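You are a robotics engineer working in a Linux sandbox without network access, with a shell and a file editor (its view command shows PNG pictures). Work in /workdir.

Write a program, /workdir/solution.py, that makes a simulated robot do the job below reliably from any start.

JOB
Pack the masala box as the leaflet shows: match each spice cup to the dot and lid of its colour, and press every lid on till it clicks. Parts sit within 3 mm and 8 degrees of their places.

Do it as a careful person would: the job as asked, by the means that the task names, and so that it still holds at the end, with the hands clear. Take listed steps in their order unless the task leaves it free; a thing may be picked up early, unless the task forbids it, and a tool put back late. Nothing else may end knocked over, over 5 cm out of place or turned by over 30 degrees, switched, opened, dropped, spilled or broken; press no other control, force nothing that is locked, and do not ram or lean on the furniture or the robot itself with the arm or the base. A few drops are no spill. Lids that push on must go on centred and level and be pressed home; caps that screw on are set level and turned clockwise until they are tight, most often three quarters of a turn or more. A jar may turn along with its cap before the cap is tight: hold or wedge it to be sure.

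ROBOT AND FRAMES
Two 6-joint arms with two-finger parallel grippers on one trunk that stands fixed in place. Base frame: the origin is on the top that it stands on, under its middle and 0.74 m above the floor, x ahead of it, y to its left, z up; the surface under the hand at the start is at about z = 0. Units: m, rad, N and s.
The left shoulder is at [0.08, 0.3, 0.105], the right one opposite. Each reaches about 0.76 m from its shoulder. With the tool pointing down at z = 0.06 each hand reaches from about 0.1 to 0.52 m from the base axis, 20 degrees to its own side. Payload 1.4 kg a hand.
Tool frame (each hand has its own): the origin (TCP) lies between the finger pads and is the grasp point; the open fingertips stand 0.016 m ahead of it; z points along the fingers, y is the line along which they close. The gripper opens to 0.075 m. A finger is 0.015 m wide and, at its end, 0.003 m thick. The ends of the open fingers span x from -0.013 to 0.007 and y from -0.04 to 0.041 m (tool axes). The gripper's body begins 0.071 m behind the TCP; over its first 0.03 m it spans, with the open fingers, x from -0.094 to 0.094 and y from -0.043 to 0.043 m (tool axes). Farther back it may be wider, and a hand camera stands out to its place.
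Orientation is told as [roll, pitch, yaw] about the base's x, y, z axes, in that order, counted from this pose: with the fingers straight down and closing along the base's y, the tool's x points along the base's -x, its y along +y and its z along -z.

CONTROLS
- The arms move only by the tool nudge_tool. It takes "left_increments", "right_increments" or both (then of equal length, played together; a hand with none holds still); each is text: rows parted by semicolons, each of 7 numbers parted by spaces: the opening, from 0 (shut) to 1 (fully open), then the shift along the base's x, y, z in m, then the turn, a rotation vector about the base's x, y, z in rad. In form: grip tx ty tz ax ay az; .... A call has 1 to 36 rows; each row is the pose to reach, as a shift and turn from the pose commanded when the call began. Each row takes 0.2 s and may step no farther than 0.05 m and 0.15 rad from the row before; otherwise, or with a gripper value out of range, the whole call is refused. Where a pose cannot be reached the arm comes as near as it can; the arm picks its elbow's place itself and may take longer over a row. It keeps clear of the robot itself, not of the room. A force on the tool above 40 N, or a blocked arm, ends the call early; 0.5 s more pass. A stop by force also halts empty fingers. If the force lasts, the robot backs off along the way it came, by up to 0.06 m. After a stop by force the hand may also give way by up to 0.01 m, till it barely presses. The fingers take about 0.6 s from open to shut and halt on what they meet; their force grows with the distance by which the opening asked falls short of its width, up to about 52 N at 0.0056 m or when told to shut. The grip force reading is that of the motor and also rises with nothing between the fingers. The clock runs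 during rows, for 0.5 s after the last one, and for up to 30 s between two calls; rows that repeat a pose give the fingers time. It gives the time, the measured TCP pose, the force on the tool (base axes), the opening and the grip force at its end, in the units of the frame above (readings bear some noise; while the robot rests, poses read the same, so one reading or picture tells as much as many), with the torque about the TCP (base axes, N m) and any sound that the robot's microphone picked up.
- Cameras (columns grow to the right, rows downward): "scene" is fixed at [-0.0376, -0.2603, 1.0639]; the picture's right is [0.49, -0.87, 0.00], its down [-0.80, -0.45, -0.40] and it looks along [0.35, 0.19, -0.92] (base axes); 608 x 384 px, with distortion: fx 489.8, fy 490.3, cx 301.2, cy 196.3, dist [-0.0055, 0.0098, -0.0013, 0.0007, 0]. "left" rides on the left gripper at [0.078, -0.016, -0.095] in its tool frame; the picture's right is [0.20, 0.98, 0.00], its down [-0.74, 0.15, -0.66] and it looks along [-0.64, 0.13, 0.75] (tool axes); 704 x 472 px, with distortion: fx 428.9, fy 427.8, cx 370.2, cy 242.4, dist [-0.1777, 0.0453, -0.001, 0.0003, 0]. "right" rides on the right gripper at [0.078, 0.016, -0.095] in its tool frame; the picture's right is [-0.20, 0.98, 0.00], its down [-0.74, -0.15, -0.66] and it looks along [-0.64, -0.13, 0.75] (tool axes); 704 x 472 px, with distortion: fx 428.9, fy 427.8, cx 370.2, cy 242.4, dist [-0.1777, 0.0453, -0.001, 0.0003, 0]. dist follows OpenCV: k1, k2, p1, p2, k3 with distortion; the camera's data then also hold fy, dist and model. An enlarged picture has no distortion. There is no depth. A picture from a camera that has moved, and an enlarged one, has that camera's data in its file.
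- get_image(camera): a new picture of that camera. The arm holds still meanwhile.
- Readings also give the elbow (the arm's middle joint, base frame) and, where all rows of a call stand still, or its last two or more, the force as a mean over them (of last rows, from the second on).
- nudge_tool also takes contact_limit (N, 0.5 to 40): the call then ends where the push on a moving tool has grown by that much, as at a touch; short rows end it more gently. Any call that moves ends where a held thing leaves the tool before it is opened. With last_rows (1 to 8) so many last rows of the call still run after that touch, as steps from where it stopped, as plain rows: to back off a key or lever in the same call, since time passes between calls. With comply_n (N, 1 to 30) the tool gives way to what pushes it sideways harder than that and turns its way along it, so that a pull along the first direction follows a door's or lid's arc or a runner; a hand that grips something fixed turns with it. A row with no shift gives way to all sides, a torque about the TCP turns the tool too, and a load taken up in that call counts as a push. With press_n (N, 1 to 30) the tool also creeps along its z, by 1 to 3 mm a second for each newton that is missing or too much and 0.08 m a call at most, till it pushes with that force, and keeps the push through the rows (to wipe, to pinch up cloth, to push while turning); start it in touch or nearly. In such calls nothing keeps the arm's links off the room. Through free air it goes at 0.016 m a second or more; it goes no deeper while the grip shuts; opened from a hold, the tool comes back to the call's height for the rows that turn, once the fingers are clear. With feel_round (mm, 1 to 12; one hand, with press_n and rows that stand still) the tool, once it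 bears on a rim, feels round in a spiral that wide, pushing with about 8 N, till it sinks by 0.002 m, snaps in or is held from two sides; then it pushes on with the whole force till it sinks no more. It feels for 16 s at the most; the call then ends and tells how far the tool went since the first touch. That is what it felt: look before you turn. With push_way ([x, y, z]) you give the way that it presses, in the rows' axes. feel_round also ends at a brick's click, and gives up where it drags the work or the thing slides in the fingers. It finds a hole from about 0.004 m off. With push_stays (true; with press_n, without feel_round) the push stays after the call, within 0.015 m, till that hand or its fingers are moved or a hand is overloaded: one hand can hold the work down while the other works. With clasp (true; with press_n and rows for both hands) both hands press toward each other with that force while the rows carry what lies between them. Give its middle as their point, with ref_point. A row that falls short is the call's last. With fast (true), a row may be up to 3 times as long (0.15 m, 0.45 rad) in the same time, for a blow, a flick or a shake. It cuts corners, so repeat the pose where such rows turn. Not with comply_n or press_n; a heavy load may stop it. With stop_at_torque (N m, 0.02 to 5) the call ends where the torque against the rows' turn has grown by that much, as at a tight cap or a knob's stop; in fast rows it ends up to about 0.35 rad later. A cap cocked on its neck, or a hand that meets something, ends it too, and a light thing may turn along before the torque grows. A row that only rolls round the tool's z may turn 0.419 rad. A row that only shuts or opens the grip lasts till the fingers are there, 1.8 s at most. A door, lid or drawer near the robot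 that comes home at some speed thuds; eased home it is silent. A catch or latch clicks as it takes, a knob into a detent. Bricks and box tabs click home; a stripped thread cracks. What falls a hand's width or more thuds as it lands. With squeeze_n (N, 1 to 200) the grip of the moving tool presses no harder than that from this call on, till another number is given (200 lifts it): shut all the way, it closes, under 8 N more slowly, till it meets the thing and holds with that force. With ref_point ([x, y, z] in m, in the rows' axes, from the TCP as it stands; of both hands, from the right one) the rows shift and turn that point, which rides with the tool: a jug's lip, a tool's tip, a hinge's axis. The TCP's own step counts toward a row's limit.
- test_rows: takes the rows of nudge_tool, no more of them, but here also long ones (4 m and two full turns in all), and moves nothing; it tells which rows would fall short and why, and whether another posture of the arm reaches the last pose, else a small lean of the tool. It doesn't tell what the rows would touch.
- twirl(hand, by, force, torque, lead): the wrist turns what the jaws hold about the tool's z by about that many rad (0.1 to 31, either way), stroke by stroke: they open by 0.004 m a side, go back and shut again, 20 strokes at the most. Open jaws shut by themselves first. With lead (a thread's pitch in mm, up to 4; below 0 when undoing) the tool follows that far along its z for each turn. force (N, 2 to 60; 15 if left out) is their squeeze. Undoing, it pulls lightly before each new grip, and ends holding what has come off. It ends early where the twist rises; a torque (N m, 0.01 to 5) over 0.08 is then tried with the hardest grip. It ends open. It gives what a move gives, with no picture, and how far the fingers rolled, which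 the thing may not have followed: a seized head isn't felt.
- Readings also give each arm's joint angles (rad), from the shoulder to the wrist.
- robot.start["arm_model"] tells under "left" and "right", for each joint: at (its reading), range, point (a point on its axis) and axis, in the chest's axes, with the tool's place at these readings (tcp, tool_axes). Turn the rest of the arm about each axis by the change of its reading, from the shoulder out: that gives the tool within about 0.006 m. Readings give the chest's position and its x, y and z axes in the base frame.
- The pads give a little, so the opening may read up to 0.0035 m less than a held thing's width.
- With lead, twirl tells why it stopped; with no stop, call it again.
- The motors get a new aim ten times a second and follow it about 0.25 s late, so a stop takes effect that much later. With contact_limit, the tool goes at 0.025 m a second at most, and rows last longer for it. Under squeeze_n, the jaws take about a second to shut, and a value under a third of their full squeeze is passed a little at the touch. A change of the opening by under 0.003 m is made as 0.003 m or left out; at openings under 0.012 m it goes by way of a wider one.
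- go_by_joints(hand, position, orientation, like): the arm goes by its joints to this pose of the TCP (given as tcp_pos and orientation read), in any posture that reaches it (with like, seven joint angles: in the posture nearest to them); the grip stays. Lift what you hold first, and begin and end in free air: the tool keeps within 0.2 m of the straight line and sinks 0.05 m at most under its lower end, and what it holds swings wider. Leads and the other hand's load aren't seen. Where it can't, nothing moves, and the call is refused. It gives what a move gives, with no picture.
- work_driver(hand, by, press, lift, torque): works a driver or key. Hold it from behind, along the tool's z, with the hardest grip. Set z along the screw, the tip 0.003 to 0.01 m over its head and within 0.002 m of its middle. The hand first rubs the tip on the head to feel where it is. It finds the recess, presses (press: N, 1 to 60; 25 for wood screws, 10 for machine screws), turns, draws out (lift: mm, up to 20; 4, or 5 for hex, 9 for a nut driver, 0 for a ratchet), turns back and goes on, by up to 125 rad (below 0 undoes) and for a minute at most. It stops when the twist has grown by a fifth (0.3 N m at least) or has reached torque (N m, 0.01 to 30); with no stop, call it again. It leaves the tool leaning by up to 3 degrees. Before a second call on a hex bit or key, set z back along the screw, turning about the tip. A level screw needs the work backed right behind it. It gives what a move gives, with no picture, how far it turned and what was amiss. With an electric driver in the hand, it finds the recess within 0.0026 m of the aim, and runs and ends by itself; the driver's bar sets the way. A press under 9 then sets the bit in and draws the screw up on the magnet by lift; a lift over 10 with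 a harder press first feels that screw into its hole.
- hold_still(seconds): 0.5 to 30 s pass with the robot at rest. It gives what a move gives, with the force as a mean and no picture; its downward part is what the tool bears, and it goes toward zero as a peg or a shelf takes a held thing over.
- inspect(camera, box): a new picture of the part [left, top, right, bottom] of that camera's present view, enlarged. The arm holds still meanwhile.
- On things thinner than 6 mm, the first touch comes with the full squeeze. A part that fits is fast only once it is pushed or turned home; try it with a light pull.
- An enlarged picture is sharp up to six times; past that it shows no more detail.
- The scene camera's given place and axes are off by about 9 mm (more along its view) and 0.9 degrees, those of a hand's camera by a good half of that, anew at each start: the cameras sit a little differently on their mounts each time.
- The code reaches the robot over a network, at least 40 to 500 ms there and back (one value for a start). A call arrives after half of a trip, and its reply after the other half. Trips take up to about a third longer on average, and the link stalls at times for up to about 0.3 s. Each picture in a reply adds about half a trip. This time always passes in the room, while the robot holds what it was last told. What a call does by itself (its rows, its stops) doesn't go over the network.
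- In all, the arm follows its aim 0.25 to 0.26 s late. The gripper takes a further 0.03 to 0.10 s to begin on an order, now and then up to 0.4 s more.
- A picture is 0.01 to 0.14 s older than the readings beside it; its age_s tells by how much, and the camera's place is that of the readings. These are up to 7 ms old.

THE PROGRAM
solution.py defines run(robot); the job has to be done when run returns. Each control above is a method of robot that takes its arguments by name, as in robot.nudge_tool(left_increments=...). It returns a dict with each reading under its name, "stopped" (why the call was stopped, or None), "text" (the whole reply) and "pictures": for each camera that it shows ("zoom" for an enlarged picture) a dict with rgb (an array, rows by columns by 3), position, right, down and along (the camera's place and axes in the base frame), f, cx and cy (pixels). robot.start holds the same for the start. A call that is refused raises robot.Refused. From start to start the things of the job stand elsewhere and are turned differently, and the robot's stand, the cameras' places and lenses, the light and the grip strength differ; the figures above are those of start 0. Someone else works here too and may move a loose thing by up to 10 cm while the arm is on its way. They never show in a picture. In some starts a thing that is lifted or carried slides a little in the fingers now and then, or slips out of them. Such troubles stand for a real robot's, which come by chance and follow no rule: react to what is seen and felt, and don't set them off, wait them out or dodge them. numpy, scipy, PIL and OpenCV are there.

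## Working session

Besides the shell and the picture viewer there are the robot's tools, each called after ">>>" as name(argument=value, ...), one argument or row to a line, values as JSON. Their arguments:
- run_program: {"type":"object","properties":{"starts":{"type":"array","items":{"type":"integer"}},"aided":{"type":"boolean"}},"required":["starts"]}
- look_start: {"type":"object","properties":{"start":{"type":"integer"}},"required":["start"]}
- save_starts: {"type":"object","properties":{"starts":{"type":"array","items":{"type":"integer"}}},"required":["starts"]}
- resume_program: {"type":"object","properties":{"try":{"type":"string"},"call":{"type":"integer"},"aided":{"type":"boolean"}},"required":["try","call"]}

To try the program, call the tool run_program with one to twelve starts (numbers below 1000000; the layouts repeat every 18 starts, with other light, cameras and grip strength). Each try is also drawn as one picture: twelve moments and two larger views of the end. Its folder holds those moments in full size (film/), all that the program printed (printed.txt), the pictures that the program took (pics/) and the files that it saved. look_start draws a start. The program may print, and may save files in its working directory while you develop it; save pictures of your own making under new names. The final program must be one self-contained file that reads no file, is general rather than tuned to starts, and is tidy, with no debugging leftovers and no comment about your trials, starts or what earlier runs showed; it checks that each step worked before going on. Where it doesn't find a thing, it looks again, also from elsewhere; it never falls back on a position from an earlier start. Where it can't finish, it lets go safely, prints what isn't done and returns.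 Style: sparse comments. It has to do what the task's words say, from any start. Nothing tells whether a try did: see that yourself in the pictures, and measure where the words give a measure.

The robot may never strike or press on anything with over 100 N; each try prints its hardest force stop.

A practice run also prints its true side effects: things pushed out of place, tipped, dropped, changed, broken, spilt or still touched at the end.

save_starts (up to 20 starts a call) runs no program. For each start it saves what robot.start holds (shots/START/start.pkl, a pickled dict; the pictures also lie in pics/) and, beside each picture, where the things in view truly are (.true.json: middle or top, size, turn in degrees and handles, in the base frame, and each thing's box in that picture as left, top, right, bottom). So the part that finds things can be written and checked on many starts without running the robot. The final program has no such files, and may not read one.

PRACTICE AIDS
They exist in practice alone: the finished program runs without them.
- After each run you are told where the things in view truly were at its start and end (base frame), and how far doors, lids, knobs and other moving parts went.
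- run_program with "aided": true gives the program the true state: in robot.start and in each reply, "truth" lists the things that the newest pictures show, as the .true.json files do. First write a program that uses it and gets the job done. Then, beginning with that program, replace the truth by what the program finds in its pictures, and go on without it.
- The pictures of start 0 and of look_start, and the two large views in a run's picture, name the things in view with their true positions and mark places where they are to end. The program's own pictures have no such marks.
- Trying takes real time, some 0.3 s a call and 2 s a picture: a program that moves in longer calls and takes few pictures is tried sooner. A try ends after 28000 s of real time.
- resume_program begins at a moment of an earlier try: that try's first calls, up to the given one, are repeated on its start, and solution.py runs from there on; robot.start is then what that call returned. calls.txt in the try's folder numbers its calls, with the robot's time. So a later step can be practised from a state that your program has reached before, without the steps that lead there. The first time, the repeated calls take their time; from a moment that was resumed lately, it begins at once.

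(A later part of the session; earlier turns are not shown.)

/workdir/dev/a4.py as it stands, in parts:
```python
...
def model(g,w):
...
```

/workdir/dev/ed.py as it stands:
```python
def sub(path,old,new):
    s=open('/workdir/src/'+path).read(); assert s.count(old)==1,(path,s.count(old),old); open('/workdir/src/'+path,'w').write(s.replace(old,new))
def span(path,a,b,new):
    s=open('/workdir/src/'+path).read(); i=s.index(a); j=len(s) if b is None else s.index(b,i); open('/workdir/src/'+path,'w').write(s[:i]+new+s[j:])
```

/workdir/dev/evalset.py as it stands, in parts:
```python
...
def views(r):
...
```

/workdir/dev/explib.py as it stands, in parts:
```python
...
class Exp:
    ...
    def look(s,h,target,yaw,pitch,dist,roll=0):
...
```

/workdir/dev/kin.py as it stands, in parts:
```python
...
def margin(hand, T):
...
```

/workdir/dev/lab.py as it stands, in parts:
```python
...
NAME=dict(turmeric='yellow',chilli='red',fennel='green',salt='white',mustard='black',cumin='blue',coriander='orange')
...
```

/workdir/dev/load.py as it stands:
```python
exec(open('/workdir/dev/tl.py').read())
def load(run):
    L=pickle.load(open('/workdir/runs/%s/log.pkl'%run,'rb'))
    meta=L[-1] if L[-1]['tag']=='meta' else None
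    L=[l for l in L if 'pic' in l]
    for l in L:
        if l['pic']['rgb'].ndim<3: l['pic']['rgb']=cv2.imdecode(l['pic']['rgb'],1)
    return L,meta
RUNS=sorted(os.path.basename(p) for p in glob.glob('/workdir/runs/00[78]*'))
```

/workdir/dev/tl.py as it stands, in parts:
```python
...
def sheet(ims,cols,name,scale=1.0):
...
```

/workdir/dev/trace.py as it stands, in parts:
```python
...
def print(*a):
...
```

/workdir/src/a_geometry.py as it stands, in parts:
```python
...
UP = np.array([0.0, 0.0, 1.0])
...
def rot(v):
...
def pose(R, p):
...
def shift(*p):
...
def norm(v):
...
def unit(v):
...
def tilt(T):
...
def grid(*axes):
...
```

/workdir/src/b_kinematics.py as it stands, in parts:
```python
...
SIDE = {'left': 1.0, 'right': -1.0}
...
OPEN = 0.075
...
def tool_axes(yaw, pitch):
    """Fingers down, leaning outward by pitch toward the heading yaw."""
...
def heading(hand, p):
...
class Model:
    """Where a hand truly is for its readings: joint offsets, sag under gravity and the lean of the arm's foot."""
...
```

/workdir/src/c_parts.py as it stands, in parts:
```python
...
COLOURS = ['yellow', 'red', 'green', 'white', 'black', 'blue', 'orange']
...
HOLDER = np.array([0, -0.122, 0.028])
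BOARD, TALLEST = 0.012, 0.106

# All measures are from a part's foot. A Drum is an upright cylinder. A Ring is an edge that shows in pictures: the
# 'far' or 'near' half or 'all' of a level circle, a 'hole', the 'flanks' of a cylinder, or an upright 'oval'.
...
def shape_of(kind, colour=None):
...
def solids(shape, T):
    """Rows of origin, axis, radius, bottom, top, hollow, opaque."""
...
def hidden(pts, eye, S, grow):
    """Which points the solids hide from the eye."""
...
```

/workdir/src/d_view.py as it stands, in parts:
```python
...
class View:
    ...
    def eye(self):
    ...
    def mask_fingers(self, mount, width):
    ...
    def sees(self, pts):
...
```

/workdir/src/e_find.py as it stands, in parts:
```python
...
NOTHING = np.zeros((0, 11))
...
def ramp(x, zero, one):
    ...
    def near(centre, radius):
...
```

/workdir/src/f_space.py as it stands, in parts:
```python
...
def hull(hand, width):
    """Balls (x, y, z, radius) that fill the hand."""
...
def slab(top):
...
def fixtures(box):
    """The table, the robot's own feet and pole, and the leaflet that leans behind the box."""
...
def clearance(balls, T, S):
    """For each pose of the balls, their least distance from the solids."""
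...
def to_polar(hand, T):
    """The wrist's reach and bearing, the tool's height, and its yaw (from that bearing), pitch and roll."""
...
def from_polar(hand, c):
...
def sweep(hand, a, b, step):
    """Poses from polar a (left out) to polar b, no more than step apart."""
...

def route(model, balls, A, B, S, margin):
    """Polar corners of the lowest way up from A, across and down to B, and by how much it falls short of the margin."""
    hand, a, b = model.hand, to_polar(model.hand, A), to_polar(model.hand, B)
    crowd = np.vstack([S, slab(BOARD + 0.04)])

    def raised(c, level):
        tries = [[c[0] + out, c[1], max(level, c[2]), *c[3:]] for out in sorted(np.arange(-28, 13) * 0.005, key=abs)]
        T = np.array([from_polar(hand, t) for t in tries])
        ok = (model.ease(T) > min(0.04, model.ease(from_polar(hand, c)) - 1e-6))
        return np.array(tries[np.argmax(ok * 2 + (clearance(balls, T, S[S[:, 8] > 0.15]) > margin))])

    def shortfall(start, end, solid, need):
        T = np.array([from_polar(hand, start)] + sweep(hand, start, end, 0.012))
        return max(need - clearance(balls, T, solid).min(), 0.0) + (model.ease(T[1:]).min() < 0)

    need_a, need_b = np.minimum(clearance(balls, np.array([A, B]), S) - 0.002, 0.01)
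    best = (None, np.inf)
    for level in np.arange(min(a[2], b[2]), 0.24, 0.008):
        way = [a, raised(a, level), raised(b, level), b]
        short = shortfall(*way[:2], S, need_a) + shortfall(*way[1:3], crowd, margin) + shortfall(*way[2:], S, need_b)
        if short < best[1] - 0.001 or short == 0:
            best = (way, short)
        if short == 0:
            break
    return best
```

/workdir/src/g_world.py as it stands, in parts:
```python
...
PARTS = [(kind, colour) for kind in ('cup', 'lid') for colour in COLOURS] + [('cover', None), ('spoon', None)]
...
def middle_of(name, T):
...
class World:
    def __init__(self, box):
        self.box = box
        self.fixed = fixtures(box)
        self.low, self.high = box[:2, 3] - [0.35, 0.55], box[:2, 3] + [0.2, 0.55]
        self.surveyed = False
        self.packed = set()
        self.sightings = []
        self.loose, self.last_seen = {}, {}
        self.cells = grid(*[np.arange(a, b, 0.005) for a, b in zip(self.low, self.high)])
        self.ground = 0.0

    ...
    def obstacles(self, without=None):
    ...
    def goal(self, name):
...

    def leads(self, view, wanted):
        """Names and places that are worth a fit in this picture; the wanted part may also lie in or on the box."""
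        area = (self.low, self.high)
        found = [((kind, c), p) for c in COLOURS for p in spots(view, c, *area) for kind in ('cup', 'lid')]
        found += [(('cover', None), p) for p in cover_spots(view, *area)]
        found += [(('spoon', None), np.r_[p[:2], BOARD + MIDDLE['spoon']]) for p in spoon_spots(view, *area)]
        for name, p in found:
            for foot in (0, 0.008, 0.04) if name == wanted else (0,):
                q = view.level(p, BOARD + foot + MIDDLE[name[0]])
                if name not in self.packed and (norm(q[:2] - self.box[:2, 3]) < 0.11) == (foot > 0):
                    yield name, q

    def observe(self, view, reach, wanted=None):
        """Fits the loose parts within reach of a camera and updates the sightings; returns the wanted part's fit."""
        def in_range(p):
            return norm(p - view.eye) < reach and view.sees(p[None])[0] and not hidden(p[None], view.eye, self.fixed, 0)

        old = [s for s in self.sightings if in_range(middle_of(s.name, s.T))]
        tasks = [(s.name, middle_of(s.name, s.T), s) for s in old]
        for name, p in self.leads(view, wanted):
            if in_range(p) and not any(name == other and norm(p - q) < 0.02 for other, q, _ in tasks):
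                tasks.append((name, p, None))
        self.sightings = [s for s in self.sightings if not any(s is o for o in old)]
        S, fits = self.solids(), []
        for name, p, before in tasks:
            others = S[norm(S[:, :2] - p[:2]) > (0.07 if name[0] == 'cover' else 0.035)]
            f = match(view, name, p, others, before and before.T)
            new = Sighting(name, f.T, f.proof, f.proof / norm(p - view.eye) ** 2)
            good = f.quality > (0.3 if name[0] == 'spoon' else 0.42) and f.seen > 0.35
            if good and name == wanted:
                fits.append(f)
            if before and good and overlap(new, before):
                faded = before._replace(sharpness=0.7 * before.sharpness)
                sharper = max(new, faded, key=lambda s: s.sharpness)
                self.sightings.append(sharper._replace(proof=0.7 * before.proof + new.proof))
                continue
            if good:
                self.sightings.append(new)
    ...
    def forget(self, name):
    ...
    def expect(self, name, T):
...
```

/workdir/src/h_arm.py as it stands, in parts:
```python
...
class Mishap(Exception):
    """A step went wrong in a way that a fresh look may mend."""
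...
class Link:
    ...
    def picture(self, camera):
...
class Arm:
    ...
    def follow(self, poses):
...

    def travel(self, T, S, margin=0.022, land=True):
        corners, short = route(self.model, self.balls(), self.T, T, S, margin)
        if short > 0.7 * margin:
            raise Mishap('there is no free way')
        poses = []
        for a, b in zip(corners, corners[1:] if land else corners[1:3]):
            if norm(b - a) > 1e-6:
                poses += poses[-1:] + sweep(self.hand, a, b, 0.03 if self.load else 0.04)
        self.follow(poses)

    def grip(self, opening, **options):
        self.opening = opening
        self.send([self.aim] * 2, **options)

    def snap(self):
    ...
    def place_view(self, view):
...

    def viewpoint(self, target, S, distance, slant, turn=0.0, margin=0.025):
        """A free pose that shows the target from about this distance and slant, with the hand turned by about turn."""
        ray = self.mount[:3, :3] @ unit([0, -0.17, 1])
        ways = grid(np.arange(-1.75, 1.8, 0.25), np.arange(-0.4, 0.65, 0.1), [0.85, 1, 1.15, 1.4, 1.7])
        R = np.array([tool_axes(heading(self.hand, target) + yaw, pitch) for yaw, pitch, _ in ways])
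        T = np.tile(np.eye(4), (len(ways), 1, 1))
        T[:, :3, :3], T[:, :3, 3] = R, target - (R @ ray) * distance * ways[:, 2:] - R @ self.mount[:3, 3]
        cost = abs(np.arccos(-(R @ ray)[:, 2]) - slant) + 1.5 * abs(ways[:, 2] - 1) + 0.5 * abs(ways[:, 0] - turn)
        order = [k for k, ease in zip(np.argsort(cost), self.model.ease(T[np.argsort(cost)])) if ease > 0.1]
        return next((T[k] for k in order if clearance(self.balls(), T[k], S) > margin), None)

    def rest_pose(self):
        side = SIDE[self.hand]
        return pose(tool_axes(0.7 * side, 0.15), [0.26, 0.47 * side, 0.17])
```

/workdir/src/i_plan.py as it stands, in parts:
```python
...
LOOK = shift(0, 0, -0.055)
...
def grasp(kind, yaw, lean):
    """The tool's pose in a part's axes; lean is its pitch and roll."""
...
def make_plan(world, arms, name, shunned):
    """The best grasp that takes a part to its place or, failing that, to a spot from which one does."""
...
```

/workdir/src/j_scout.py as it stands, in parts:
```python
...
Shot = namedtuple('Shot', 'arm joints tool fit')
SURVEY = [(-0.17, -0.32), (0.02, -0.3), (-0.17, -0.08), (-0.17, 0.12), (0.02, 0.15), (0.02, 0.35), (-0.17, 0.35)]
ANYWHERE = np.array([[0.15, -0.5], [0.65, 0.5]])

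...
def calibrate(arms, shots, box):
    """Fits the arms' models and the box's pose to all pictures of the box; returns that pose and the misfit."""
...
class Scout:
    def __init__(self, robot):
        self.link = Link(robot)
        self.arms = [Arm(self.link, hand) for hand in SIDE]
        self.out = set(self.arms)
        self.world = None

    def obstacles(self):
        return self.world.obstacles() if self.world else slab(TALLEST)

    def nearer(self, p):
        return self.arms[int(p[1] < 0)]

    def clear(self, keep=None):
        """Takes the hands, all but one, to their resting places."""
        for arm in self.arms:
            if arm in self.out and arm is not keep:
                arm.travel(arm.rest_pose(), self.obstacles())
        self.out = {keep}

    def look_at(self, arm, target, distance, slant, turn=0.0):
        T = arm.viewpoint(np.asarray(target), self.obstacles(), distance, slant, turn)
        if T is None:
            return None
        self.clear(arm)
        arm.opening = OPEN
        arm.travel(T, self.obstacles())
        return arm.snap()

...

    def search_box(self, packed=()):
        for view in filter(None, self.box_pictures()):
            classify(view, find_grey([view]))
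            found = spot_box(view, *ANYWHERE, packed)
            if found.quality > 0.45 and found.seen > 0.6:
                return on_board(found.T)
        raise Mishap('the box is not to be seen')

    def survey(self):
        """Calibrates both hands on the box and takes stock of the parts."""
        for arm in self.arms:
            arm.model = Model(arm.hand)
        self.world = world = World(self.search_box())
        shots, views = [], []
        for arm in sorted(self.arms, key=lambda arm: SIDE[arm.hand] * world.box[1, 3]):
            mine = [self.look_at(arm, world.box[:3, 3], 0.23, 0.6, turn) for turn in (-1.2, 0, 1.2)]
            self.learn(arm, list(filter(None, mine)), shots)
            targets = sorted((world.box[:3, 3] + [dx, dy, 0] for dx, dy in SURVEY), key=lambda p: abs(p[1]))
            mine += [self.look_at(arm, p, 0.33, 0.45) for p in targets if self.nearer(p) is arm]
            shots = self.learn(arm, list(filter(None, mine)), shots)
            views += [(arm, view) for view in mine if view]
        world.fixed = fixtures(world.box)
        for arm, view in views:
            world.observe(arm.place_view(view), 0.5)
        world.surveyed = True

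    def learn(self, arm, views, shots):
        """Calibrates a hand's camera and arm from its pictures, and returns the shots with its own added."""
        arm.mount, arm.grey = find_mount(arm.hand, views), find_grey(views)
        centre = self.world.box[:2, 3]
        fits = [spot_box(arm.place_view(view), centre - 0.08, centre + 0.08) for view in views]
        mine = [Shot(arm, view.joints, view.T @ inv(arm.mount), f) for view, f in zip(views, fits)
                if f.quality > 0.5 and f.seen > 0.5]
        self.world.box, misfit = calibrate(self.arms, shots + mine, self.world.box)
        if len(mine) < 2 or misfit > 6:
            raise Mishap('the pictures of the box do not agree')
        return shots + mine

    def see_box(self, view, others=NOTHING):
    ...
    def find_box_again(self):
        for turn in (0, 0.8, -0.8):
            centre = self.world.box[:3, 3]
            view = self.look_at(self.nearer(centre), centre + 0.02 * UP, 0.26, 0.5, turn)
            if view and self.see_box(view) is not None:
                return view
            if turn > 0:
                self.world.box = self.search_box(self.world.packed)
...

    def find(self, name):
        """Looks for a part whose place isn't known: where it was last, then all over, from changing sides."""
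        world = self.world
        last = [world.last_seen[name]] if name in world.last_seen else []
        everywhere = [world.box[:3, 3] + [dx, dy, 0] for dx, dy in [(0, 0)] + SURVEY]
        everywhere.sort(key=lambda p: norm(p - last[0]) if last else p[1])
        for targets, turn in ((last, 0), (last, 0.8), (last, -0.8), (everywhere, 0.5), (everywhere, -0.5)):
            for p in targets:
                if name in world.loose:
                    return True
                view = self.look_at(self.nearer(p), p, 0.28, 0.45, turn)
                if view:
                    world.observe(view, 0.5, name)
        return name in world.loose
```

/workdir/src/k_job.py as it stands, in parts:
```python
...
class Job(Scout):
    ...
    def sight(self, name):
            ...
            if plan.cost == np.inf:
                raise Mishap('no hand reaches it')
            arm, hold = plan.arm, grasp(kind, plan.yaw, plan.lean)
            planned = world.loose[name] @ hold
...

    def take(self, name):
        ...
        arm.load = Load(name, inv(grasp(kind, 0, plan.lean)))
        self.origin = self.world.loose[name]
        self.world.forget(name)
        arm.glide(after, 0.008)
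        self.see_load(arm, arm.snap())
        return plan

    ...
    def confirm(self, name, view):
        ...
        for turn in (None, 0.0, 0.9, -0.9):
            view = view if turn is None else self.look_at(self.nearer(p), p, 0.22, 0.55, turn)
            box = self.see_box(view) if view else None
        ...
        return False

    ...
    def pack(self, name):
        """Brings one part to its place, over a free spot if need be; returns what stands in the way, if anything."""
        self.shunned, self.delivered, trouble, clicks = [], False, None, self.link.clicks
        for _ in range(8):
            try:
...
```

```bash
cd /workdir; cat dev/ev5.py; cat dev/ev4.py; cat dev/mkresume.py; python - <<'E'
import json,glob
for s in range(18):
    T=json.load(open(glob.glob('/workdir/shots/%d/pics/*scene.true.json'%s)[0]))
    T=T['things'] if isinstance(T,dict) and 'things' in T else T
    if s==0: print(T[0] if isinstance(T,list) else T)
E
```

```text
# plan every part of every layout from the surveyed worlds
exec(open('/workdir/dev/lab.py').read())
from multiprocessing import Pool
import time
def two(a):
    r,d=a; w=World(d['box']); w.__dict__.update(d); w.fixed=fixtures(w.box); w.surveyed=True; arms=[Arm(None,h) for h in SIDE]; s=r; t0=time.process_time()
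    w.expect(PARTS[-1],shift(*w.loose[PARTS[-1]][:3,3]))
    for n in PARTS:
        t=' %s%s:'%(n[0][:2],(n[1] or '')[:3]); show=n[0]=='spoon'
        for k in range(4):
            p=make_plan(w,arms,n,[]); 
            if not np.isfinite(p.cost): t+='NONE'; show=1; break
            G=grasp(n[0],p.yaw,p.lean); A=lifted(w.loose[n]@G,first_lift(n[0])); goal=w.goal(n) if p.spot is None else p.spot
            y=(rate_place(w,p.arm,n,p.lean[None]) if p.spot is None else rate_spot(w,p.arm,n,p.lean[None],p.spot))[1][0]
            Bp=lifted(goal@grasp(n[0],y,np.clip(p.lean,*STANDING)),GRIPS[n[0]].hover if p.spot is None else 0.02)
            c,s0=route(p.arm.model,hull(p.arm.hand,OPEN),p.arm.rest_pose(),w.loose[n]@G@LOOK,w.obstacles(),0.022)
            c,short=route(p.arm.model,np.vstack([hull(p.arm.hand,GRIPS[n[0]].width),skin(n[0],inv(G))]),A,Bp,w.obstacles(n),0.022)
            t+='%s%.0f,%.0f/%.1f%s'%(p.arm.hand[0].upper(),*np.degrees(p.lean),p.cost,'(!%.3f %.3f)'%(s0,short) if short+s0 else ''); show|=bool(short+s0) or p.cost>4.5
            if p.spot is None: break
            t+='>'; w.expect(n,p.spot)
        w.packed.add(n); w.forget(n)
        if show: s+=t
    return s+' %.0fs'%(time.process_time()-t0)
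for s in Pool(2).map(two,zip(RUNS,pickle.load(open('/workdir/tmp/worlds.pkl','rb')))): print(s)
exec(open('/workdir/dev/evalset.py').read())
from multiprocessing import Pool
import time
def one(r):
    cv2.setNumThreads(1); V,B,o=views(r); w=World(B); t0=time.process_time()
    for v in V:
        if not v.tag.startswith('near'): w.observe(v,0.5); w.map_ground(v)
    s='%s %.1fs n=%d'%(r,time.process_time()-t0,len(w.sightings))
    for n in PARTS:
        t=o[n]
        if n not in w.loose: s+=' MISS %s'%(n,); continue
        e=norm(apply(w.loose[n],[0,0,t['size'][2]/2])-t['centre'])
        if e>0.004 or abs(np.degrees(tilt(w.loose[n]))-t['tilt'])>5: s+=' %s %s e%.0f t%.0f/%.0f'%(*n,e*1e3,np.degrees(tilt(w.loose[n])),t['tilt'])
    im=np.dstack([w.ground[0],w.ground[1],0*w.ground[0]])*160
    for p in w.free_spots(('cup','red')): im[tuple(((p[:2]-w.low)/0.005+0.5).astype(int))][2]=255
    return s,im[::-1,::-1].astype(np.uint8)
O=Pool(2).map(one,RUNS)
for s,im in O: print(s)
sheet([im for s,im in O],3,'m',2)
# mkresume.py RUN NPACKED : writes tmp/resume.py, which restores the calibration and goes on from part NPACKED
import sys,pickle,base64
L,A,box=pickle.load(open('/workdir/runs/%s/log.pkl'%sys.argv[1],'rb'))[:3]
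open('/workdir/tmp/resume.py','w').write('''
import base64 as _b
def _resume(self):
    A,box=_pickle.loads(_b.b64decode(%r))
    for arm,(h,x,m,g) in zip(self.arms,A): arm.model,arm.mount,arm.grey=Model(h,x),m,g
    self.world=w=World(box); w.packed=set(PARTS[:%d]); w.surveyed=len(w.packed)>=15
    w.last_seen[('spoon',None)]=box[:3,3]+[-.16,-.36,0]
    if not w.surveyed:
        for dx,dy in SURVEY:
            p=box[:3,3]+[dx,dy,0]; v=self.look_at(self.nearer(p),p,.33,.45)
            if v: w.observe(v,.5)
        w.surveyed=True
Job.survey=_resume
'''%(base64.b64encode(pickle.dumps((A,box))),int(sys.argv[2])))
{'name': 'turmeric cup', 'centre': [0.495, 0.119, 0.03], 'size': [0.052, 0.052, 0.036], 'yaw': -111.0, 'tilt': 0, 'foot_top_z': [0.012, 0.048], 'box': [254, 105, 276, 130]}
```

```bash
cd /workdir; cat > dev/lay.py <<'E'
# true layouts of the 18 saved starts
exec(open('/workdir/dev/lab.py').read())
def layout(s):
    seen={}
    for f in sorted(glob.glob('/workdir/shots/%d/pics/*.true.json'%s),key=lambda f:'scene' not in f):
        T=json.load(open(f)); T=T['things'] if isinstance(T,dict) else T
        for t in T: seen.setdefault((t['name'],tuple(t['centre'])),t)
    out={}; lids=iter(COLOURS); box=None
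    for t in seen.values():
        n=t['name']
        if n=='masala box': box=shift(t['centre'][0],t['centre'][1]+.0145,BOARD)
    for t in seen.values():
        n=t['name']
        name=('cup',NAME[n.split()[0]]) if n.endswith(' cup') else ('cover',None) if n=='masala box lid' else ('spoon',None) if n=='spice spoon' else ('lid',next(lids)) if n=='spice cup lid' else None
        if not name: continue
        c=np.array(t['centre']); d=c[:2]-box[:2,3]+[.05,0]; e=abs(d)-[.16,.4]; k=e.argmax(); way=np.zeros(3); way[k]=np.sign(d[k])
        R=rot(np.cross(UP,way)*np.radians(t.get('tilt',0)))
        h={'cup':.018,'lid':.013,'cover':.03,'spoon':.047}[name[0]]
        out[name]=pose(R,c-R[:,2]*h)
    return box,out
def start_pic(s,cam): return pickle.load(open('/workdir/shots/%d/start.pkl'%s,'rb'))['pictures'][cam]
class Lk: reply=pickle.load(open('/workdir/shots/0/start.pkl','rb'))
E
cat > tmp/a.py <<'E'
exec(open('/workdir/dev/lay.py').read())
im=np.full((700,1300,3),255,np.uint8)
px=lambda p:(int(650-p[1]*1000),int(650-p[0]*1000))
for s in range(18):
    box,o=layout(s); print(s,box[:2,3],len(o),[n for n in PARTS if n not in o],o.get(('spoon',None),np.eye(4))[:2,3],o.get(('cover',None),np.eye(4))[:2,3])
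    cv2.circle(im,px(box[:2,3]),100,(200,200,200),1)
    for n,T in o.items(): cv2.circle(im,px(T[:2,3]),5,dict(cup=(255,0,0),lid=(0,160,0),cover=(0,0,0),spoon=(0,0,255))[n[0]],-1 if tilt(T)<.05 else 1)
for y in (.3,-.3): cv2.circle(im,px((.06,y)),60,(0,0,0),1)
sheet([im],1,'s',0.8)
E
python tmp/a.py
```

```text
Traceback (most recent call last):
  File "/workdir/tmp/a.py", line 5, in <module>
    box,o=layout(s); print(s,box[:2,3],len(o),[n for n in PARTS if n not in o],o.get(('spoon',None),np.eye(4))[:2,3],o.get(('cover',None),np.eye(4))[:2,3])
          ~~~~~~^^^
  File "<string>", line 16, in layout
TypeError: 'NoneType' object is not subscriptable
```

View /workdir/tmp/s.png

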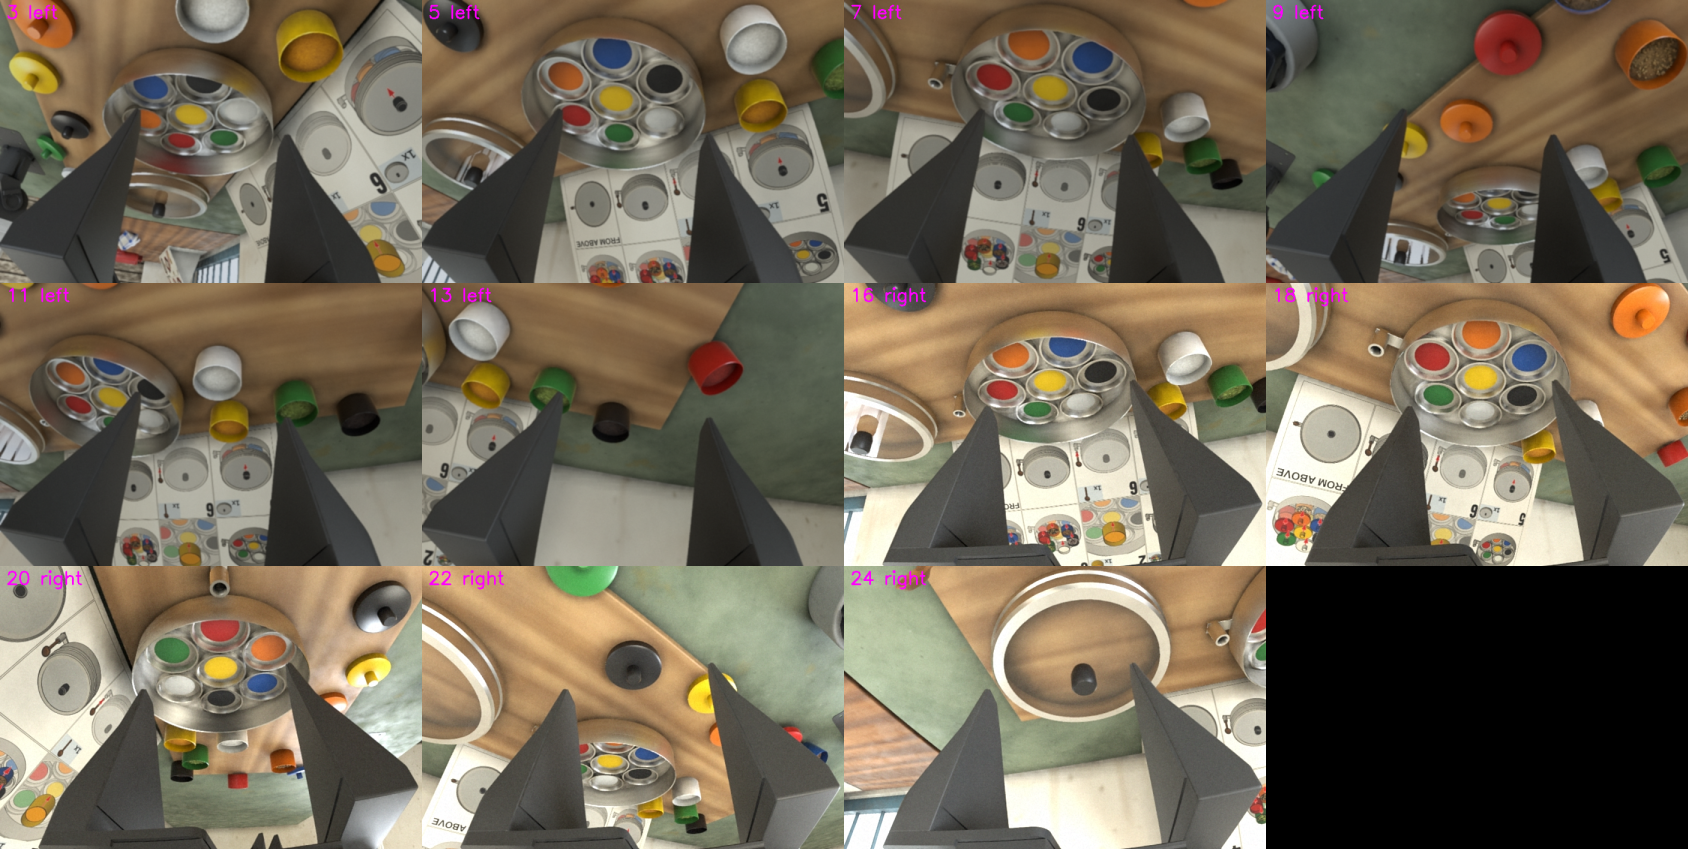

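```bash
cd /workdir; python - <<'E'
s=open('dev/lay.py').read()
s=s.replace("out={}; lids=iter(COLOURS); box=None","out={}; lids=iter(COLOURS); box=shift(*BOX[s],BOARD)")
s=s.replace("def layout(s):","BOX={s:xy for xy,ss in {(.43,-.07):[0,4,14,16,17],(.43,-.17):[1,7,10,11,12,13,15],(.38,-.02):[2,9],(.43,-.02):[3],(.43,-.12):[5],(.38,-.12):[6],(.43,.23):[8]}.items() for s in ss}\ndef layout(s):")
open('dev/lay.py','w').write(s)
E
python tmp/a.py
```

```text
0 [ 0.43 -0.07] 16 [] [ 0.271 -0.43 ] [ 0.428 -0.35 ]
1 [ 0.43   -0.1695] 15 [('lid', 'orange')] [ 0.271 -0.53 ] [ 0.428 -0.45 ]
2 [ 0.38 -0.02] 16 [] [ 0.221 -0.38 ] [ 0.378 -0.3  ]
3 [ 0.43 -0.02] 16 [] [ 0.271 -0.38 ] [ 0.409 -0.399]
4 [ 0.43   -0.0695] 15 [('cup', 'orange')] [ 0.271 -0.43 ] [ 0.463  -0.4464]
5 [ 0.43 -0.12] 16 [] [ 0.271 -0.48 ] [ 0.428 -0.4  ]
6 [ 0.38 -0.12] 16 [] [ 0.221 -0.48 ] [ 0.378 -0.4  ]
7 [ 0.43   -0.1695] 15 [('spoon', None)] [0. 0.] [ 0.456  -0.5429]
8 [0.43 0.23] 16 [] [ 0.271 -0.13 ] [ 0.448 -0.119]
9 [ 0.38   -0.0195] 15 [('cup', 'blue')] [ 0.221 -0.38 ] [ 0.4464 -0.371 ]
10 [ 0.43   -0.1695] 15 [('spoon', None)] [0. 0.] [ 0.451  -0.5319]
11 [ 0.43   -0.1695] 15 [('cup', 'yellow')] [ 0.271 -0.53 ] [ 0.45   -0.5449]
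12 [ 0.43 -0.17] 16 [] [ 0.271 -0.53 ] [ 0.427 -0.531]
13 [ 0.43   -0.1695] 15 [('spoon', None)] [0. 0.] [ 0.468  -0.5199]
14 [ 0.43 -0.07] 16 [] [ 0.271 -0.43 ] [ 0.449  -0.4529]
15 [ 0.43   -0.1695] 14 [('cup', 'yellow'), ('cup', 'white')] [ 0.271 -0.53 ] [ 0.432 -0.538]
16 [ 0.43 -0.07] 16 [] [ 0.271 -0.43 ] [ 0.464  -0.4139]
17 [ 0.43   -0.0695] 15 [('lid', 'orange')] [ 0.271 -0.43 ] [ 0.448  -0.4349]
```

View /workdir/tmp/s.png

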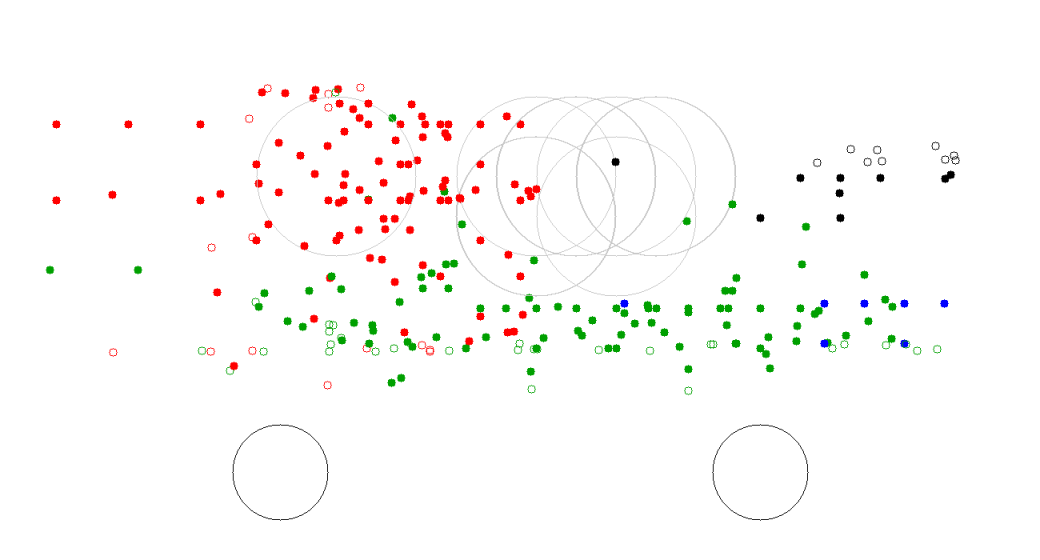

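```bash
cd /workdir; cp -r src tmp/src_017; cat > tmp/e.py <<'E'
exec(open('/workdir/dev/ed.py').read())
span('f_space.py','def route(',None,'''def route(model, balls, A, B, S, margin):
    """Polar corners of the lowest way up from A, across and down to B, and by how much it falls short of the margin."""
    hand, a, b = model.hand, to_polar(model.hand, A), to_polar(model.hand, B)
    crowd = np.vstack([S, slab(BOARD + 0.04)])

    def raised(c, level, ease):
        tries = [[c[0] + out, c[1], max(level, c[2]), *c[3:]] for out in sorted(np.arange(-28, 21) * 0.005, key=abs)]
        T = np.array([from_polar(hand, t) for t in tries])
        free = clearance(balls, T, S[S[:, 8] > 0.15]) > margin
        return np.array(tries[np.argmax(2 * (model.ease(T) > ease) + free)])

    def shortfall(way, solid, need):
        T = [T for start, end in zip(way, way[1:]) for T in sweep(hand, start, end, 0.012)]
        gap = clearance(balls, np.array([from_polar(hand, way[0])] + T), solid).min()
        return max(need - gap, 0.0) + (model.ease(np.array(T)).min() < 0)

    ends = np.array([A, B])
    need, ease = np.minimum(clearance(balls, ends, S) - 0.002, 0.01), np.minimum(model.ease(ends) - 0.001, 0.04)
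    best = (None, np.inf)
    for bends in (0, 3):
        for level in np.arange(min(a[2], b[2]), 0.24, 0.008):
            up, over = raised(a, level, ease[0]), raised(b, level, ease[1])
            way = [a, up, *(raised(c, level, 0.08) for c in np.linspace(up, over, bends + 2)[1:-1]), over, b]
            short = shortfall(way[:2], S, need[0]) + shortfall(way[1:-1], crowd, margin) + shortfall(way[-2:], S, need[1])
            if short == 0:
                return way, short
            if short < best[1] - 0.001:
                best = (way, short)
    return best


''')
span('h_arm.py','    def travel(','    def grip(','''    def way_to(self, T, S, margin=0.022, land=True):
        """The poses of a free way to T, or to a pose above it; None if there is none."""
        corners, short = route(self.model, self.balls(), self.T, T, S, margin)
        if short > 0.7 * margin:
            return None
        poses = []
        for a, b in zip(corners, corners[1:] if land else corners[1:-1]):
            if norm(b - a) > 1e-6:
                poses += poses[-1:] + sweep(self.hand, a, b, 0.03 if self.load else 0.04)
        return poses

    def travel(self, T, S, land=True):
        poses = self.way_to(T, S, land=land)
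        if poses is None:
            raise Mishap('there is no free way')
        self.follow(poses)

''')
span('h_arm.py','    def viewpoint(','    def rest_pose','''    def viewpoint(self, target, S, distance, slant, turn):
        """The cost and pose of a free view of the target from about this distance and slant, turned by about turn."""
        ray = self.mount[:3, :3] @ unit([0, -0.17, 1])
        ways = grid(np.arange(-1.75, 1.8, 0.25), np.arange(-0.4, 0.65, 0.1), [0.7, 0.85, 1, 1.15, 1.4, 1.7])
        R = np.array([tool_axes(heading(self.hand, target) + yaw, pitch) for yaw, pitch, _ in ways])
        T = np.tile(np.eye(4), (len(ways), 1, 1))
        T[:, :3, :3], T[:, :3, 3] = R, target - (R @ ray) * distance * ways[:, 2:] - R @ self.mount[:3, 3]
        cost = abs(np.arccos(-(R @ ray)[:, 2]) - slant) + 1.5 * abs(ways[:, 2] - 1) + 0.5 * abs(ways[:, 0] - turn)
        order = [k for k, ease in zip(np.argsort(cost), self.model.ease(T[np.argsort(cost)])) if ease > 0.1]
        balls = hull(self.hand, OPEN)
        return next(((cost[k], T[k]) for k in order if clearance(balls, T[k], S) > 0.025), (np.inf, None))

    def outlooks(self, cells, S):
        """Free poses high over the table, and how well each shows each point of a grid."""
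        ways = grid(np.arange(0.14, 0.45, 0.06), np.arange(-1.2, 1.3, 0.2), [0.15, 0.19], np.arange(-1.5, 1.6, 0.5),
                    [-0.3, 0, 0.3], [0])
        poses = np.array([from_polar(self.hand, c) for c in ways])
        poses = poses[self.model.ease(poses) > 0.1]
        poses = poses[clearance(hull(self.hand, OPEN), poses, S) > 0.025]
        view, screens = View(self.link.robot.start['pictures'][self.hand]), S[(S[:, 6] > 0.05) & (S[:, 6] < 1)]
        view.mask_fingers(self.mount, OPEN)
        pts, shown = cells.reshape(-1, 3), []
        for T in poses:
            view.T = T @ self.mount
            sharp = view.sees(pts) * ramp(norm(pts - view.eye), 0.5, 0.33)
            sharp[sharp > 0] *= ~hidden(pts[sharp > 0], view.eye, screens, 0)
            shown.append(cv2.erode(sharp.reshape(cells.shape[:2]), np.ones((3, 3))).ravel())
        return poses, np.array(shown)

''')
sub('j_scout.py','''SURVEY = [(-0.17, -0.32), (0.02, -0.3), (-0.17, -0.08), (-0.17, 0.12), (0.02, 0.15), (0.02, 0.35), (-0.17, 0.35)]
''','')
sub('j_scout.py','''        self.world = None

''','''        self.world = None
        self.search = None

''')
span('j_scout.py','    def nearer(','    def clear(','')
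span('j_scout.py','    def look_at(','    def search_box(','''    def look(self, arm, T):
        """A picture from this pose, or None if there is no way to it."""
        if T is None:
            return None
        self.clear(arm)
        arm.opening = OPEN
        way = arm.way_to(T, self.obstacles())
        if way is None:
            return None
        arm.follow(way)
        return arm.snap()

    def viewpoint(self, target, distance, slant, turn=0.0):
        """The hand that best shows a target, and its pose."""
        found = {arm: arm.viewpoint(np.asarray(target), self.obstacles(), distance, slant, turn) for arm in self.arms}
        arm = min(self.arms, key=lambda arm: found[arm][0] + 0.3 * (arm not in self.out))
        return arm, found[arm][1]

    def tour(self, count, near=None):
        """Hands and poses that show the table between them, the surroundings of a point first."""
        world = self.world
        xs, ys = (np.arange(a, b, 0.02) for a, b in zip(world.low, world.high))
        cells = grid(xs, ys, [0.03])
        off = abs(cells[:, :2] - world.box[:2, 3] - BOARD_MIDDLE) - BOARD_HALF
        interest = ramp(off.max(1), 0.1, 0.0) ** 2 * (norm(cells[:, :2] - world.box[:2, 3]) > 0.1)
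        if near is not None:
            interest += 6 * np.exp(-0.5 * (norm(cells[:, :2] - near[:2]) / 0.08) ** 2)
        options = [arm.outlooks(cells.reshape(len(xs), -1, 3), self.obstacles()) for arm in self.arms]
        arms = [arm for arm, (poses, _) in zip(self.arms, options) for _ in poses]
        poses, shown = (np.concatenate(column) for column in zip(*options))
        stops = []
        for _ in range(count):
            k = np.argmax(shown @ interest)
            stops.append((arms[k], poses[k]))
            interest *= 1 - 0.9 * shown[k]
            shown[norm(poses[:, :3, 3] - poses[k, :3, 3]) < 0.06] *= 0.5
        return stops

    def box_pictures(self):
        if self.world is None:
            yield View(self.link.robot.start['pictures']['scene'])
        self.clear()
        yield View(self.link.picture('scene'))
        for y in (-0.1, 0.1, 0.3, -0.3):
            yield self.look(*self.viewpoint([0.4, y, BOARD], 0.33, 0.6))

''')
span('j_scout.py','        shots, views = [], []','    def learn(','''        shots, views = [], {}
        for arm in sorted(self.arms, key=lambda arm: SIDE[arm.hand] * world.box[1, 3]):
            stops = [arm.viewpoint(world.box[:3, 3], self.obstacles(), 0.23, 0.6, turn)[1] for turn in (-1.2, 0, 1.2)]
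            views[arm] = list(filter(None, (self.look(arm, T) for T in stops)))
            shots = self.learn(arm, views[arm], shots)
        for arm, T in sorted(self.tour(8), key=lambda stop: (stop[0] not in self.out, abs(stop[1][1, 3]))):
            views[arm] += filter(None, [self.look(arm, T)])
        for arm in self.arms:
            shots = self.learn(arm, views[arm], shots)
        world.fixed = fixtures(world.box)
        for arm in self.arms:
            for view in views[arm]:
                world.observe(arm.place_view(view), 0.5)
        self.search = None
        for name in PARTS:
            self.find(name)
        world.surveyed = True

''')
sub('j_scout.py','''"""Calibrates a hand's camera and arm from its pictures, and returns the shots with its own added."""
''','''"""Calibrates a hand's camera and arm from its pictures, and returns the shots with its own renewed."""
        if len(views) < 2:
            raise Mishap('a hand has no view of the box')
''')
sub('j_scout.py','''        self.world.box, misfit = calibrate(self.arms, shots + mine, self.world.box)
''','''        shots = [s for s in shots if s.arm is not arm] + mine
        self.world.box, misfit = calibrate(self.arms, shots, self.world.box)
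''')
sub('j_scout.py','''        return shots + mine
''','''        return shots
''')
sub('j_scout.py','''            centre = self.world.box[:3, 3]
            view = self.look_at(self.nearer(centre), centre + 0.02 * UP, 0.26, 0.5, turn)
''','''            view = self.look(*self.viewpoint(self.world.box[:3, 3] + 0.02 * UP, 0.26, 0.5, turn))
''')
span('j_scout.py','    def find(',None,'''    def find(self, name):
        """Looks for a part whose place isn't known: where it was last, then all over. A search that has
        turned up a false lead goes on where it left off."""
        world, last = self.world, self.world.last_seen.get(name)
        if name not in world.loose and self.search is None:
            self.search = [] if last is None else [self.viewpoint(last, 0.26, 0.45, turn) for turn in (0, 0.8, -0.8)]
            self.search += self.tour(16, last)
        while name not in world.loose and self.search:
            view = self.look(*self.search.pop(0))
            if view:
                world.observe(view, 0.5, name)
        return name in world.loose


''')
sub('c_parts.py','''BOARD, TALLEST = 0.012, 0.106
''','''BOARD, TALLEST = 0.012, 0.106
BOARD_MIDDLE, BOARD_HALF = np.array([-0.05, 0.0]), np.array([0.16, 0.4])
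''')
sub('g_world.py','''        self.loose, self.last_seen = {}, {}
''','''        self.loose, self.last_seen, self.handled = {}, {}, set()
''')
sub('g_world.py','''    def leads(self, view, wanted):
        """Names and places that are worth a fit in this picture; the wanted part may also lie in or on the box."""''','''    def leads(self, view):
        """Names and places that are worth a fit in this picture; a part that was handled may lie in or on the box."""''')
sub('g_world.py',"if name == wanted else (0,)","if name in self.handled else (0,)")
sub('g_world.py',"self.leads(view, wanted)","self.leads(view)")
sub('g_world.py','''            good = f.quality > (0.3 if name[0] == 'spoon' else 0.42) and f.seen > 0.35
''','''            good = self.credible(name, f)
''')
sub('g_world.py','''    def observe(''','''    def credible(self, name, f):
        middle = middle_of(name, f.T)
        if name[1] and norm((middle - self.box[:3, 3])[:2]) < 0.1:
            inside = [solids(shape_of(*other), self.goal(other)) for other in self.packed]
            if f.proof < 0.2 or clearance(np.zeros((1, 4)), shift(*middle), np.vstack([NOTHING, *inside])) < -0.005:
                return False
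        return f.quality > (0.3 if name[0] == 'spoon' else 0.42) and f.seen > 0.35

    def observe(''')
sub('k_job.py','''                raise Mishap('no hand reaches it')
''','''                world.forget(name)
                raise Mishap('no hand reaches it')
''')
sub('k_job.py','''        self.origin = self.world.loose[name]
''','''        self.origin, self.search = self.world.loose[name], None
        self.world.handled.add(name)
''')
sub('k_job.py',"self.look_at(self.nearer(p), p, 0.22, 0.55, turn)","self.look(*self.viewpoint(p, 0.22, 0.55, turn))")
sub('k_job.py','''        self.shunned, self.delivered, trouble, clicks = [], False, None, self.link.clicks
''','''        self.shunned, self.search, self.delivered = [], None, False
        trouble, clicks = None, self.link.clicks
''')
E
python tmp/e.py; dev/build.sh; cat > tmp/a.py <<'E'
exec(open('/workdir/dev/lay.py').read())
import time
np.set_printoptions(precision=2,suppress=True,linewidth=170)
class Rb: start=Lk.reply; Refused=Exception
ims=[]
for s in (0,2,6,8,11,3):
    box,o=layout(s); sc=Scout(Rb); sc.world=w=World(box); t0=time.process_time()
    st=sc.tour(10); t=time.process_time()-t0
    xs, ys = (np.arange(a, b, 0.005) for a, b in zip(w.low, w.high)); pts=grid(xs,ys,[.03]); cov=[]
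    for arm,T in st:
        v=View(Rb.start['pictures'][arm.hand]); v.mask_fingers(arm.mount,OPEN); v.T=T@arm.mount
        cov.append(cv2.erode((v.sees(pts)*ramp(norm(pts-v.eye),.5,.4)*~hidden(pts,v.eye,w.solids(),0)).reshape(len(xs),-1),np.ones((7,7))))
    print(s,'%.1fs'%t,[(a.hand[0],*T[:3,3].round(2).tolist()) for a,T in st])
    for n in (8,10):
        im=np.repeat((np.minimum(np.sum(cov[:n],0),3)*80).astype(np.uint8)[...,None],3,2).copy()
        f=lambda p:tuple(((p[:2]-w.low)/.005).astype(int)[::-1].tolist())
        cv2.rectangle(im,f(box[:2,3]+BOARD_MIDDLE-BOARD_HALF),f(box[:2,3]+BOARD_MIDDLE+BOARD_HALF),(255,0,0))
        for T in o.values(): cv2.circle(im,f(T[:3,3]),2,(0,255,0),-1)
        ims.append(im[::-1,::-1])
sheet(ims,4,'s',1.8)
E
python tmp/a.py
```

```text
1664 solution.py
0 1.0s [('r', 0.2, -0.27, 0.15), ('l', 0.32, 0.29, 0.15), ('l', 0.2, 0.13, 0.15), ('r', 0.32, -0.35, 0.15), ('l', 0.36, 0.17, 0.15), ('r', 0.38, -0.31, 0.15), ('l', 0.38, 0.24, 0.15), ('r', 0.2, -0.1, 0.15), ('r', 0.38, -0.37, 0.19), ('l', 0.28, 0.16, 0.15)]
2 1.1s [('l', 0.2, 0.27, 0.15), ('r', 0.2, -0.32, 0.15), ('r', 0.32, -0.29, 0.15), ('l', 0.32, 0.29, 0.19), ('l', 0.3, 0.39, 0.15), ('r', 0.28, -0.22, 0.15), ('l', 0.16, 0.08, 0.15), ('r', 0.26, -0.35, 0.15), ('l', 0.2, 0.04, 0.15), ('l', 0.26, 0.35, 0.15)]
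6 1.1s [('l', 0.17, 0.13, 0.15), ('r', 0.19, -0.35, 0.15), ('l', 0.38, 0.28, 0.15), ('r', 0.32, -0.31, 0.15), ('r', 0.26, -0.34, 0.15), ('r', 0.31, -0.1, 0.15), ('r', 0.3, 0.08, 0.15), ('r', 0.39, -0.27, 0.15), ('r', 0.36, -0.43, 0.19), ('l', 0.23, 0.14, 0.15)]
8 1.1s [('r', 0.29, -0.07, 0.15), ('l', 0.25, 0.48, 0.15), ('l', 0.33, 0.49, 0.15), ('l', 0.19, 0.03, 0.15), ('r', 0.35, -0.16, 0.15), ('l', 0.2, 0.33, 0.15), ('l', 0.42, 0.45, 0.19), ('r', 0.43, -0.05, 0.15), ('l', 0.35, 0.15, 0.15), ('l', 0.16, 0.54, 0.15)]
11 1.0s [('r', 0.25, -0.48, 0.15), ('l', 0.25, 0.11, 0.15), ('l', 0.38, 0.29, 0.15), ('r', 0.34, -0.34, 0.15), ('l', 0.38, 0.08, 0.15), ('r', 0.33, -0.48, 0.15), ('r', 0.14, -0.11, 0.15), ('r', 0.3, -0.41, 0.15), ('l', 0.32, 0.29, 0.15), ('r', 0.33, -0.02, 0.15)]
3 1.0s [('l', 0.26, 0.26, 0.15), ('r', 0.26, -0.33, 0.15), ('r', 0.26, -0.19, 0.15), ('l', 0.16, 0.2, 0.15), ('l', 0.39, 0.3, 0.19), ('r', 0.32, -0.29, 0.19), ('l', 0.18, -0.0, 0.15), ('l', 0.21, 0.3, 0.15), ('r', 0.38, -0.31, 0.15), ('r', 0.42, -0.15, 0.15)]
```

View /workdir/tmp/s.png

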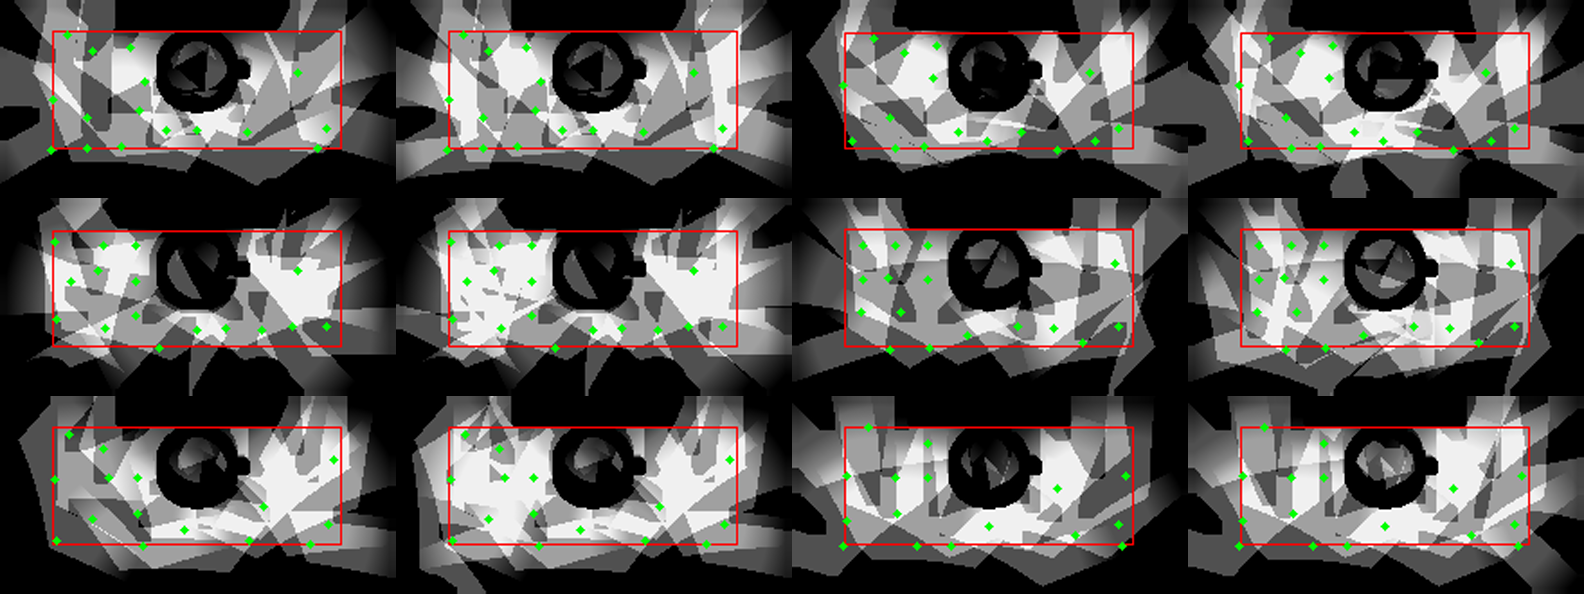

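```bash
cd /workdir; cat > dev/ev6.py <<'E'
# route stress test
exec(open('/workdir/dev/lay.py').read())
import time
from multiprocessing import Pool
np.set_printoptions(precision=2,suppress=True,linewidth=170)
class Rb: start=Lk.reply; Refused=Exception
def one(s):
    cv2.setNumThreads(1); rng=np.random.default_rng(s); box,o=layout(s); sc=Scout(Rb); sc.world=w=World(box); out=[]
    for arm in sc.arms: arm.model=Model(arm.hand,Model.MEAN+Model.SPREAD*rng.normal(size=19))
    for surveyed in (0,1):
        w.surveyed=surveyed
        if surveyed:
            for n,T in o.items(): w.expect(n,T)
        S=w.obstacles(); st=sc.tour(12)+[(a,a.rest_pose()) for a in sc.arms]+[(a,a.viewpoint(box[:3,3],S,.23,.6,t)[1]) for a in sc.arms for t in (-1.2,0,1.2)]
        if surveyed:
            for n,T in o.items():
                p=make_plan(w,sc.arms,n,[])
                if p.cost<np.inf: st.append((p.arm,T@grasp(n[0],p.yaw,p.lean)@LOOK))
                else: out.append('NOPLAN %s %s'%(n,T[:3,3]))
                st.append(sc.viewpoint(T[:3,3],.26,.45,rng.choice([-.8,0,.8])))
        if any(T is None for a,T in st): out.append('noview %d'%sum(T is None for a,T in st))
        bends=0; t0=time.process_time()
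        for k in range(25):
            arm=sc.arms[k%2]; P=[T for a,T in st if a is arm and T is not None]; i,j=rng.choice(len(P),2,replace=False)
            c,short=route(arm.model,hull(arm.hand,OPEN),P[i],P[j],S,.022); bends+=len(c)>4
            if short>0: out.append('%s short %.3f %s %s'%(arm.hand,short,to_polar(arm.hand,P[i]),to_polar(arm.hand,P[j])))
        out.append('b%d %.0fs'%(bends,time.process_time()-t0))
    return s,out
for s,out in Pool(2).imap(one,range(18)): print(s,*out,sep=' | ')
E
OMP_NUM_THREADS=1 python dev/ev6.py
```

```text
multiprocessing.pool.RemoteTraceback: 
"""
Traceback (most recent call last):
  File "/workdir/dev/ev6.py", line 17, in one
    p=make_plan(w,sc.arms,n,[])
  File "/workdir/src/i_plan.py", line 88, in make_plan
    for spot in likely_spots(world, name, {giver, near}, P[:3, 3], 4):
                ~~~~~~~~~~~~^^^^^^^^^^^^^^^^^^^^^^^^^^^^^^^^^^^^^^^^^
  File "/workdir/src/i_plan.py", line 62, in likely_spots
    free = world.free_spots(name)
  File "/workdir/src/g_world.py", line 137, in free_spots
    for seen, (_, z) in zip(self.ground, SURFACES):
                        ~~~^^^^^^^^^^^^^^^^^^^^^^^
TypeError: 'float' object is not iterable
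"""

The above exception was the direct cause of the following exception:

Traceback (most recent call last):
  File "/workdir/dev/ev6.py", line 29, in <module>
    for s,out in Pool(2).imap(one,range(18)): print(s,*out,sep=' | ')
                 ~~~~~~~~~~~~^^^^^^^^^^^^^^^
TypeError: 'float' object is not iterable
```

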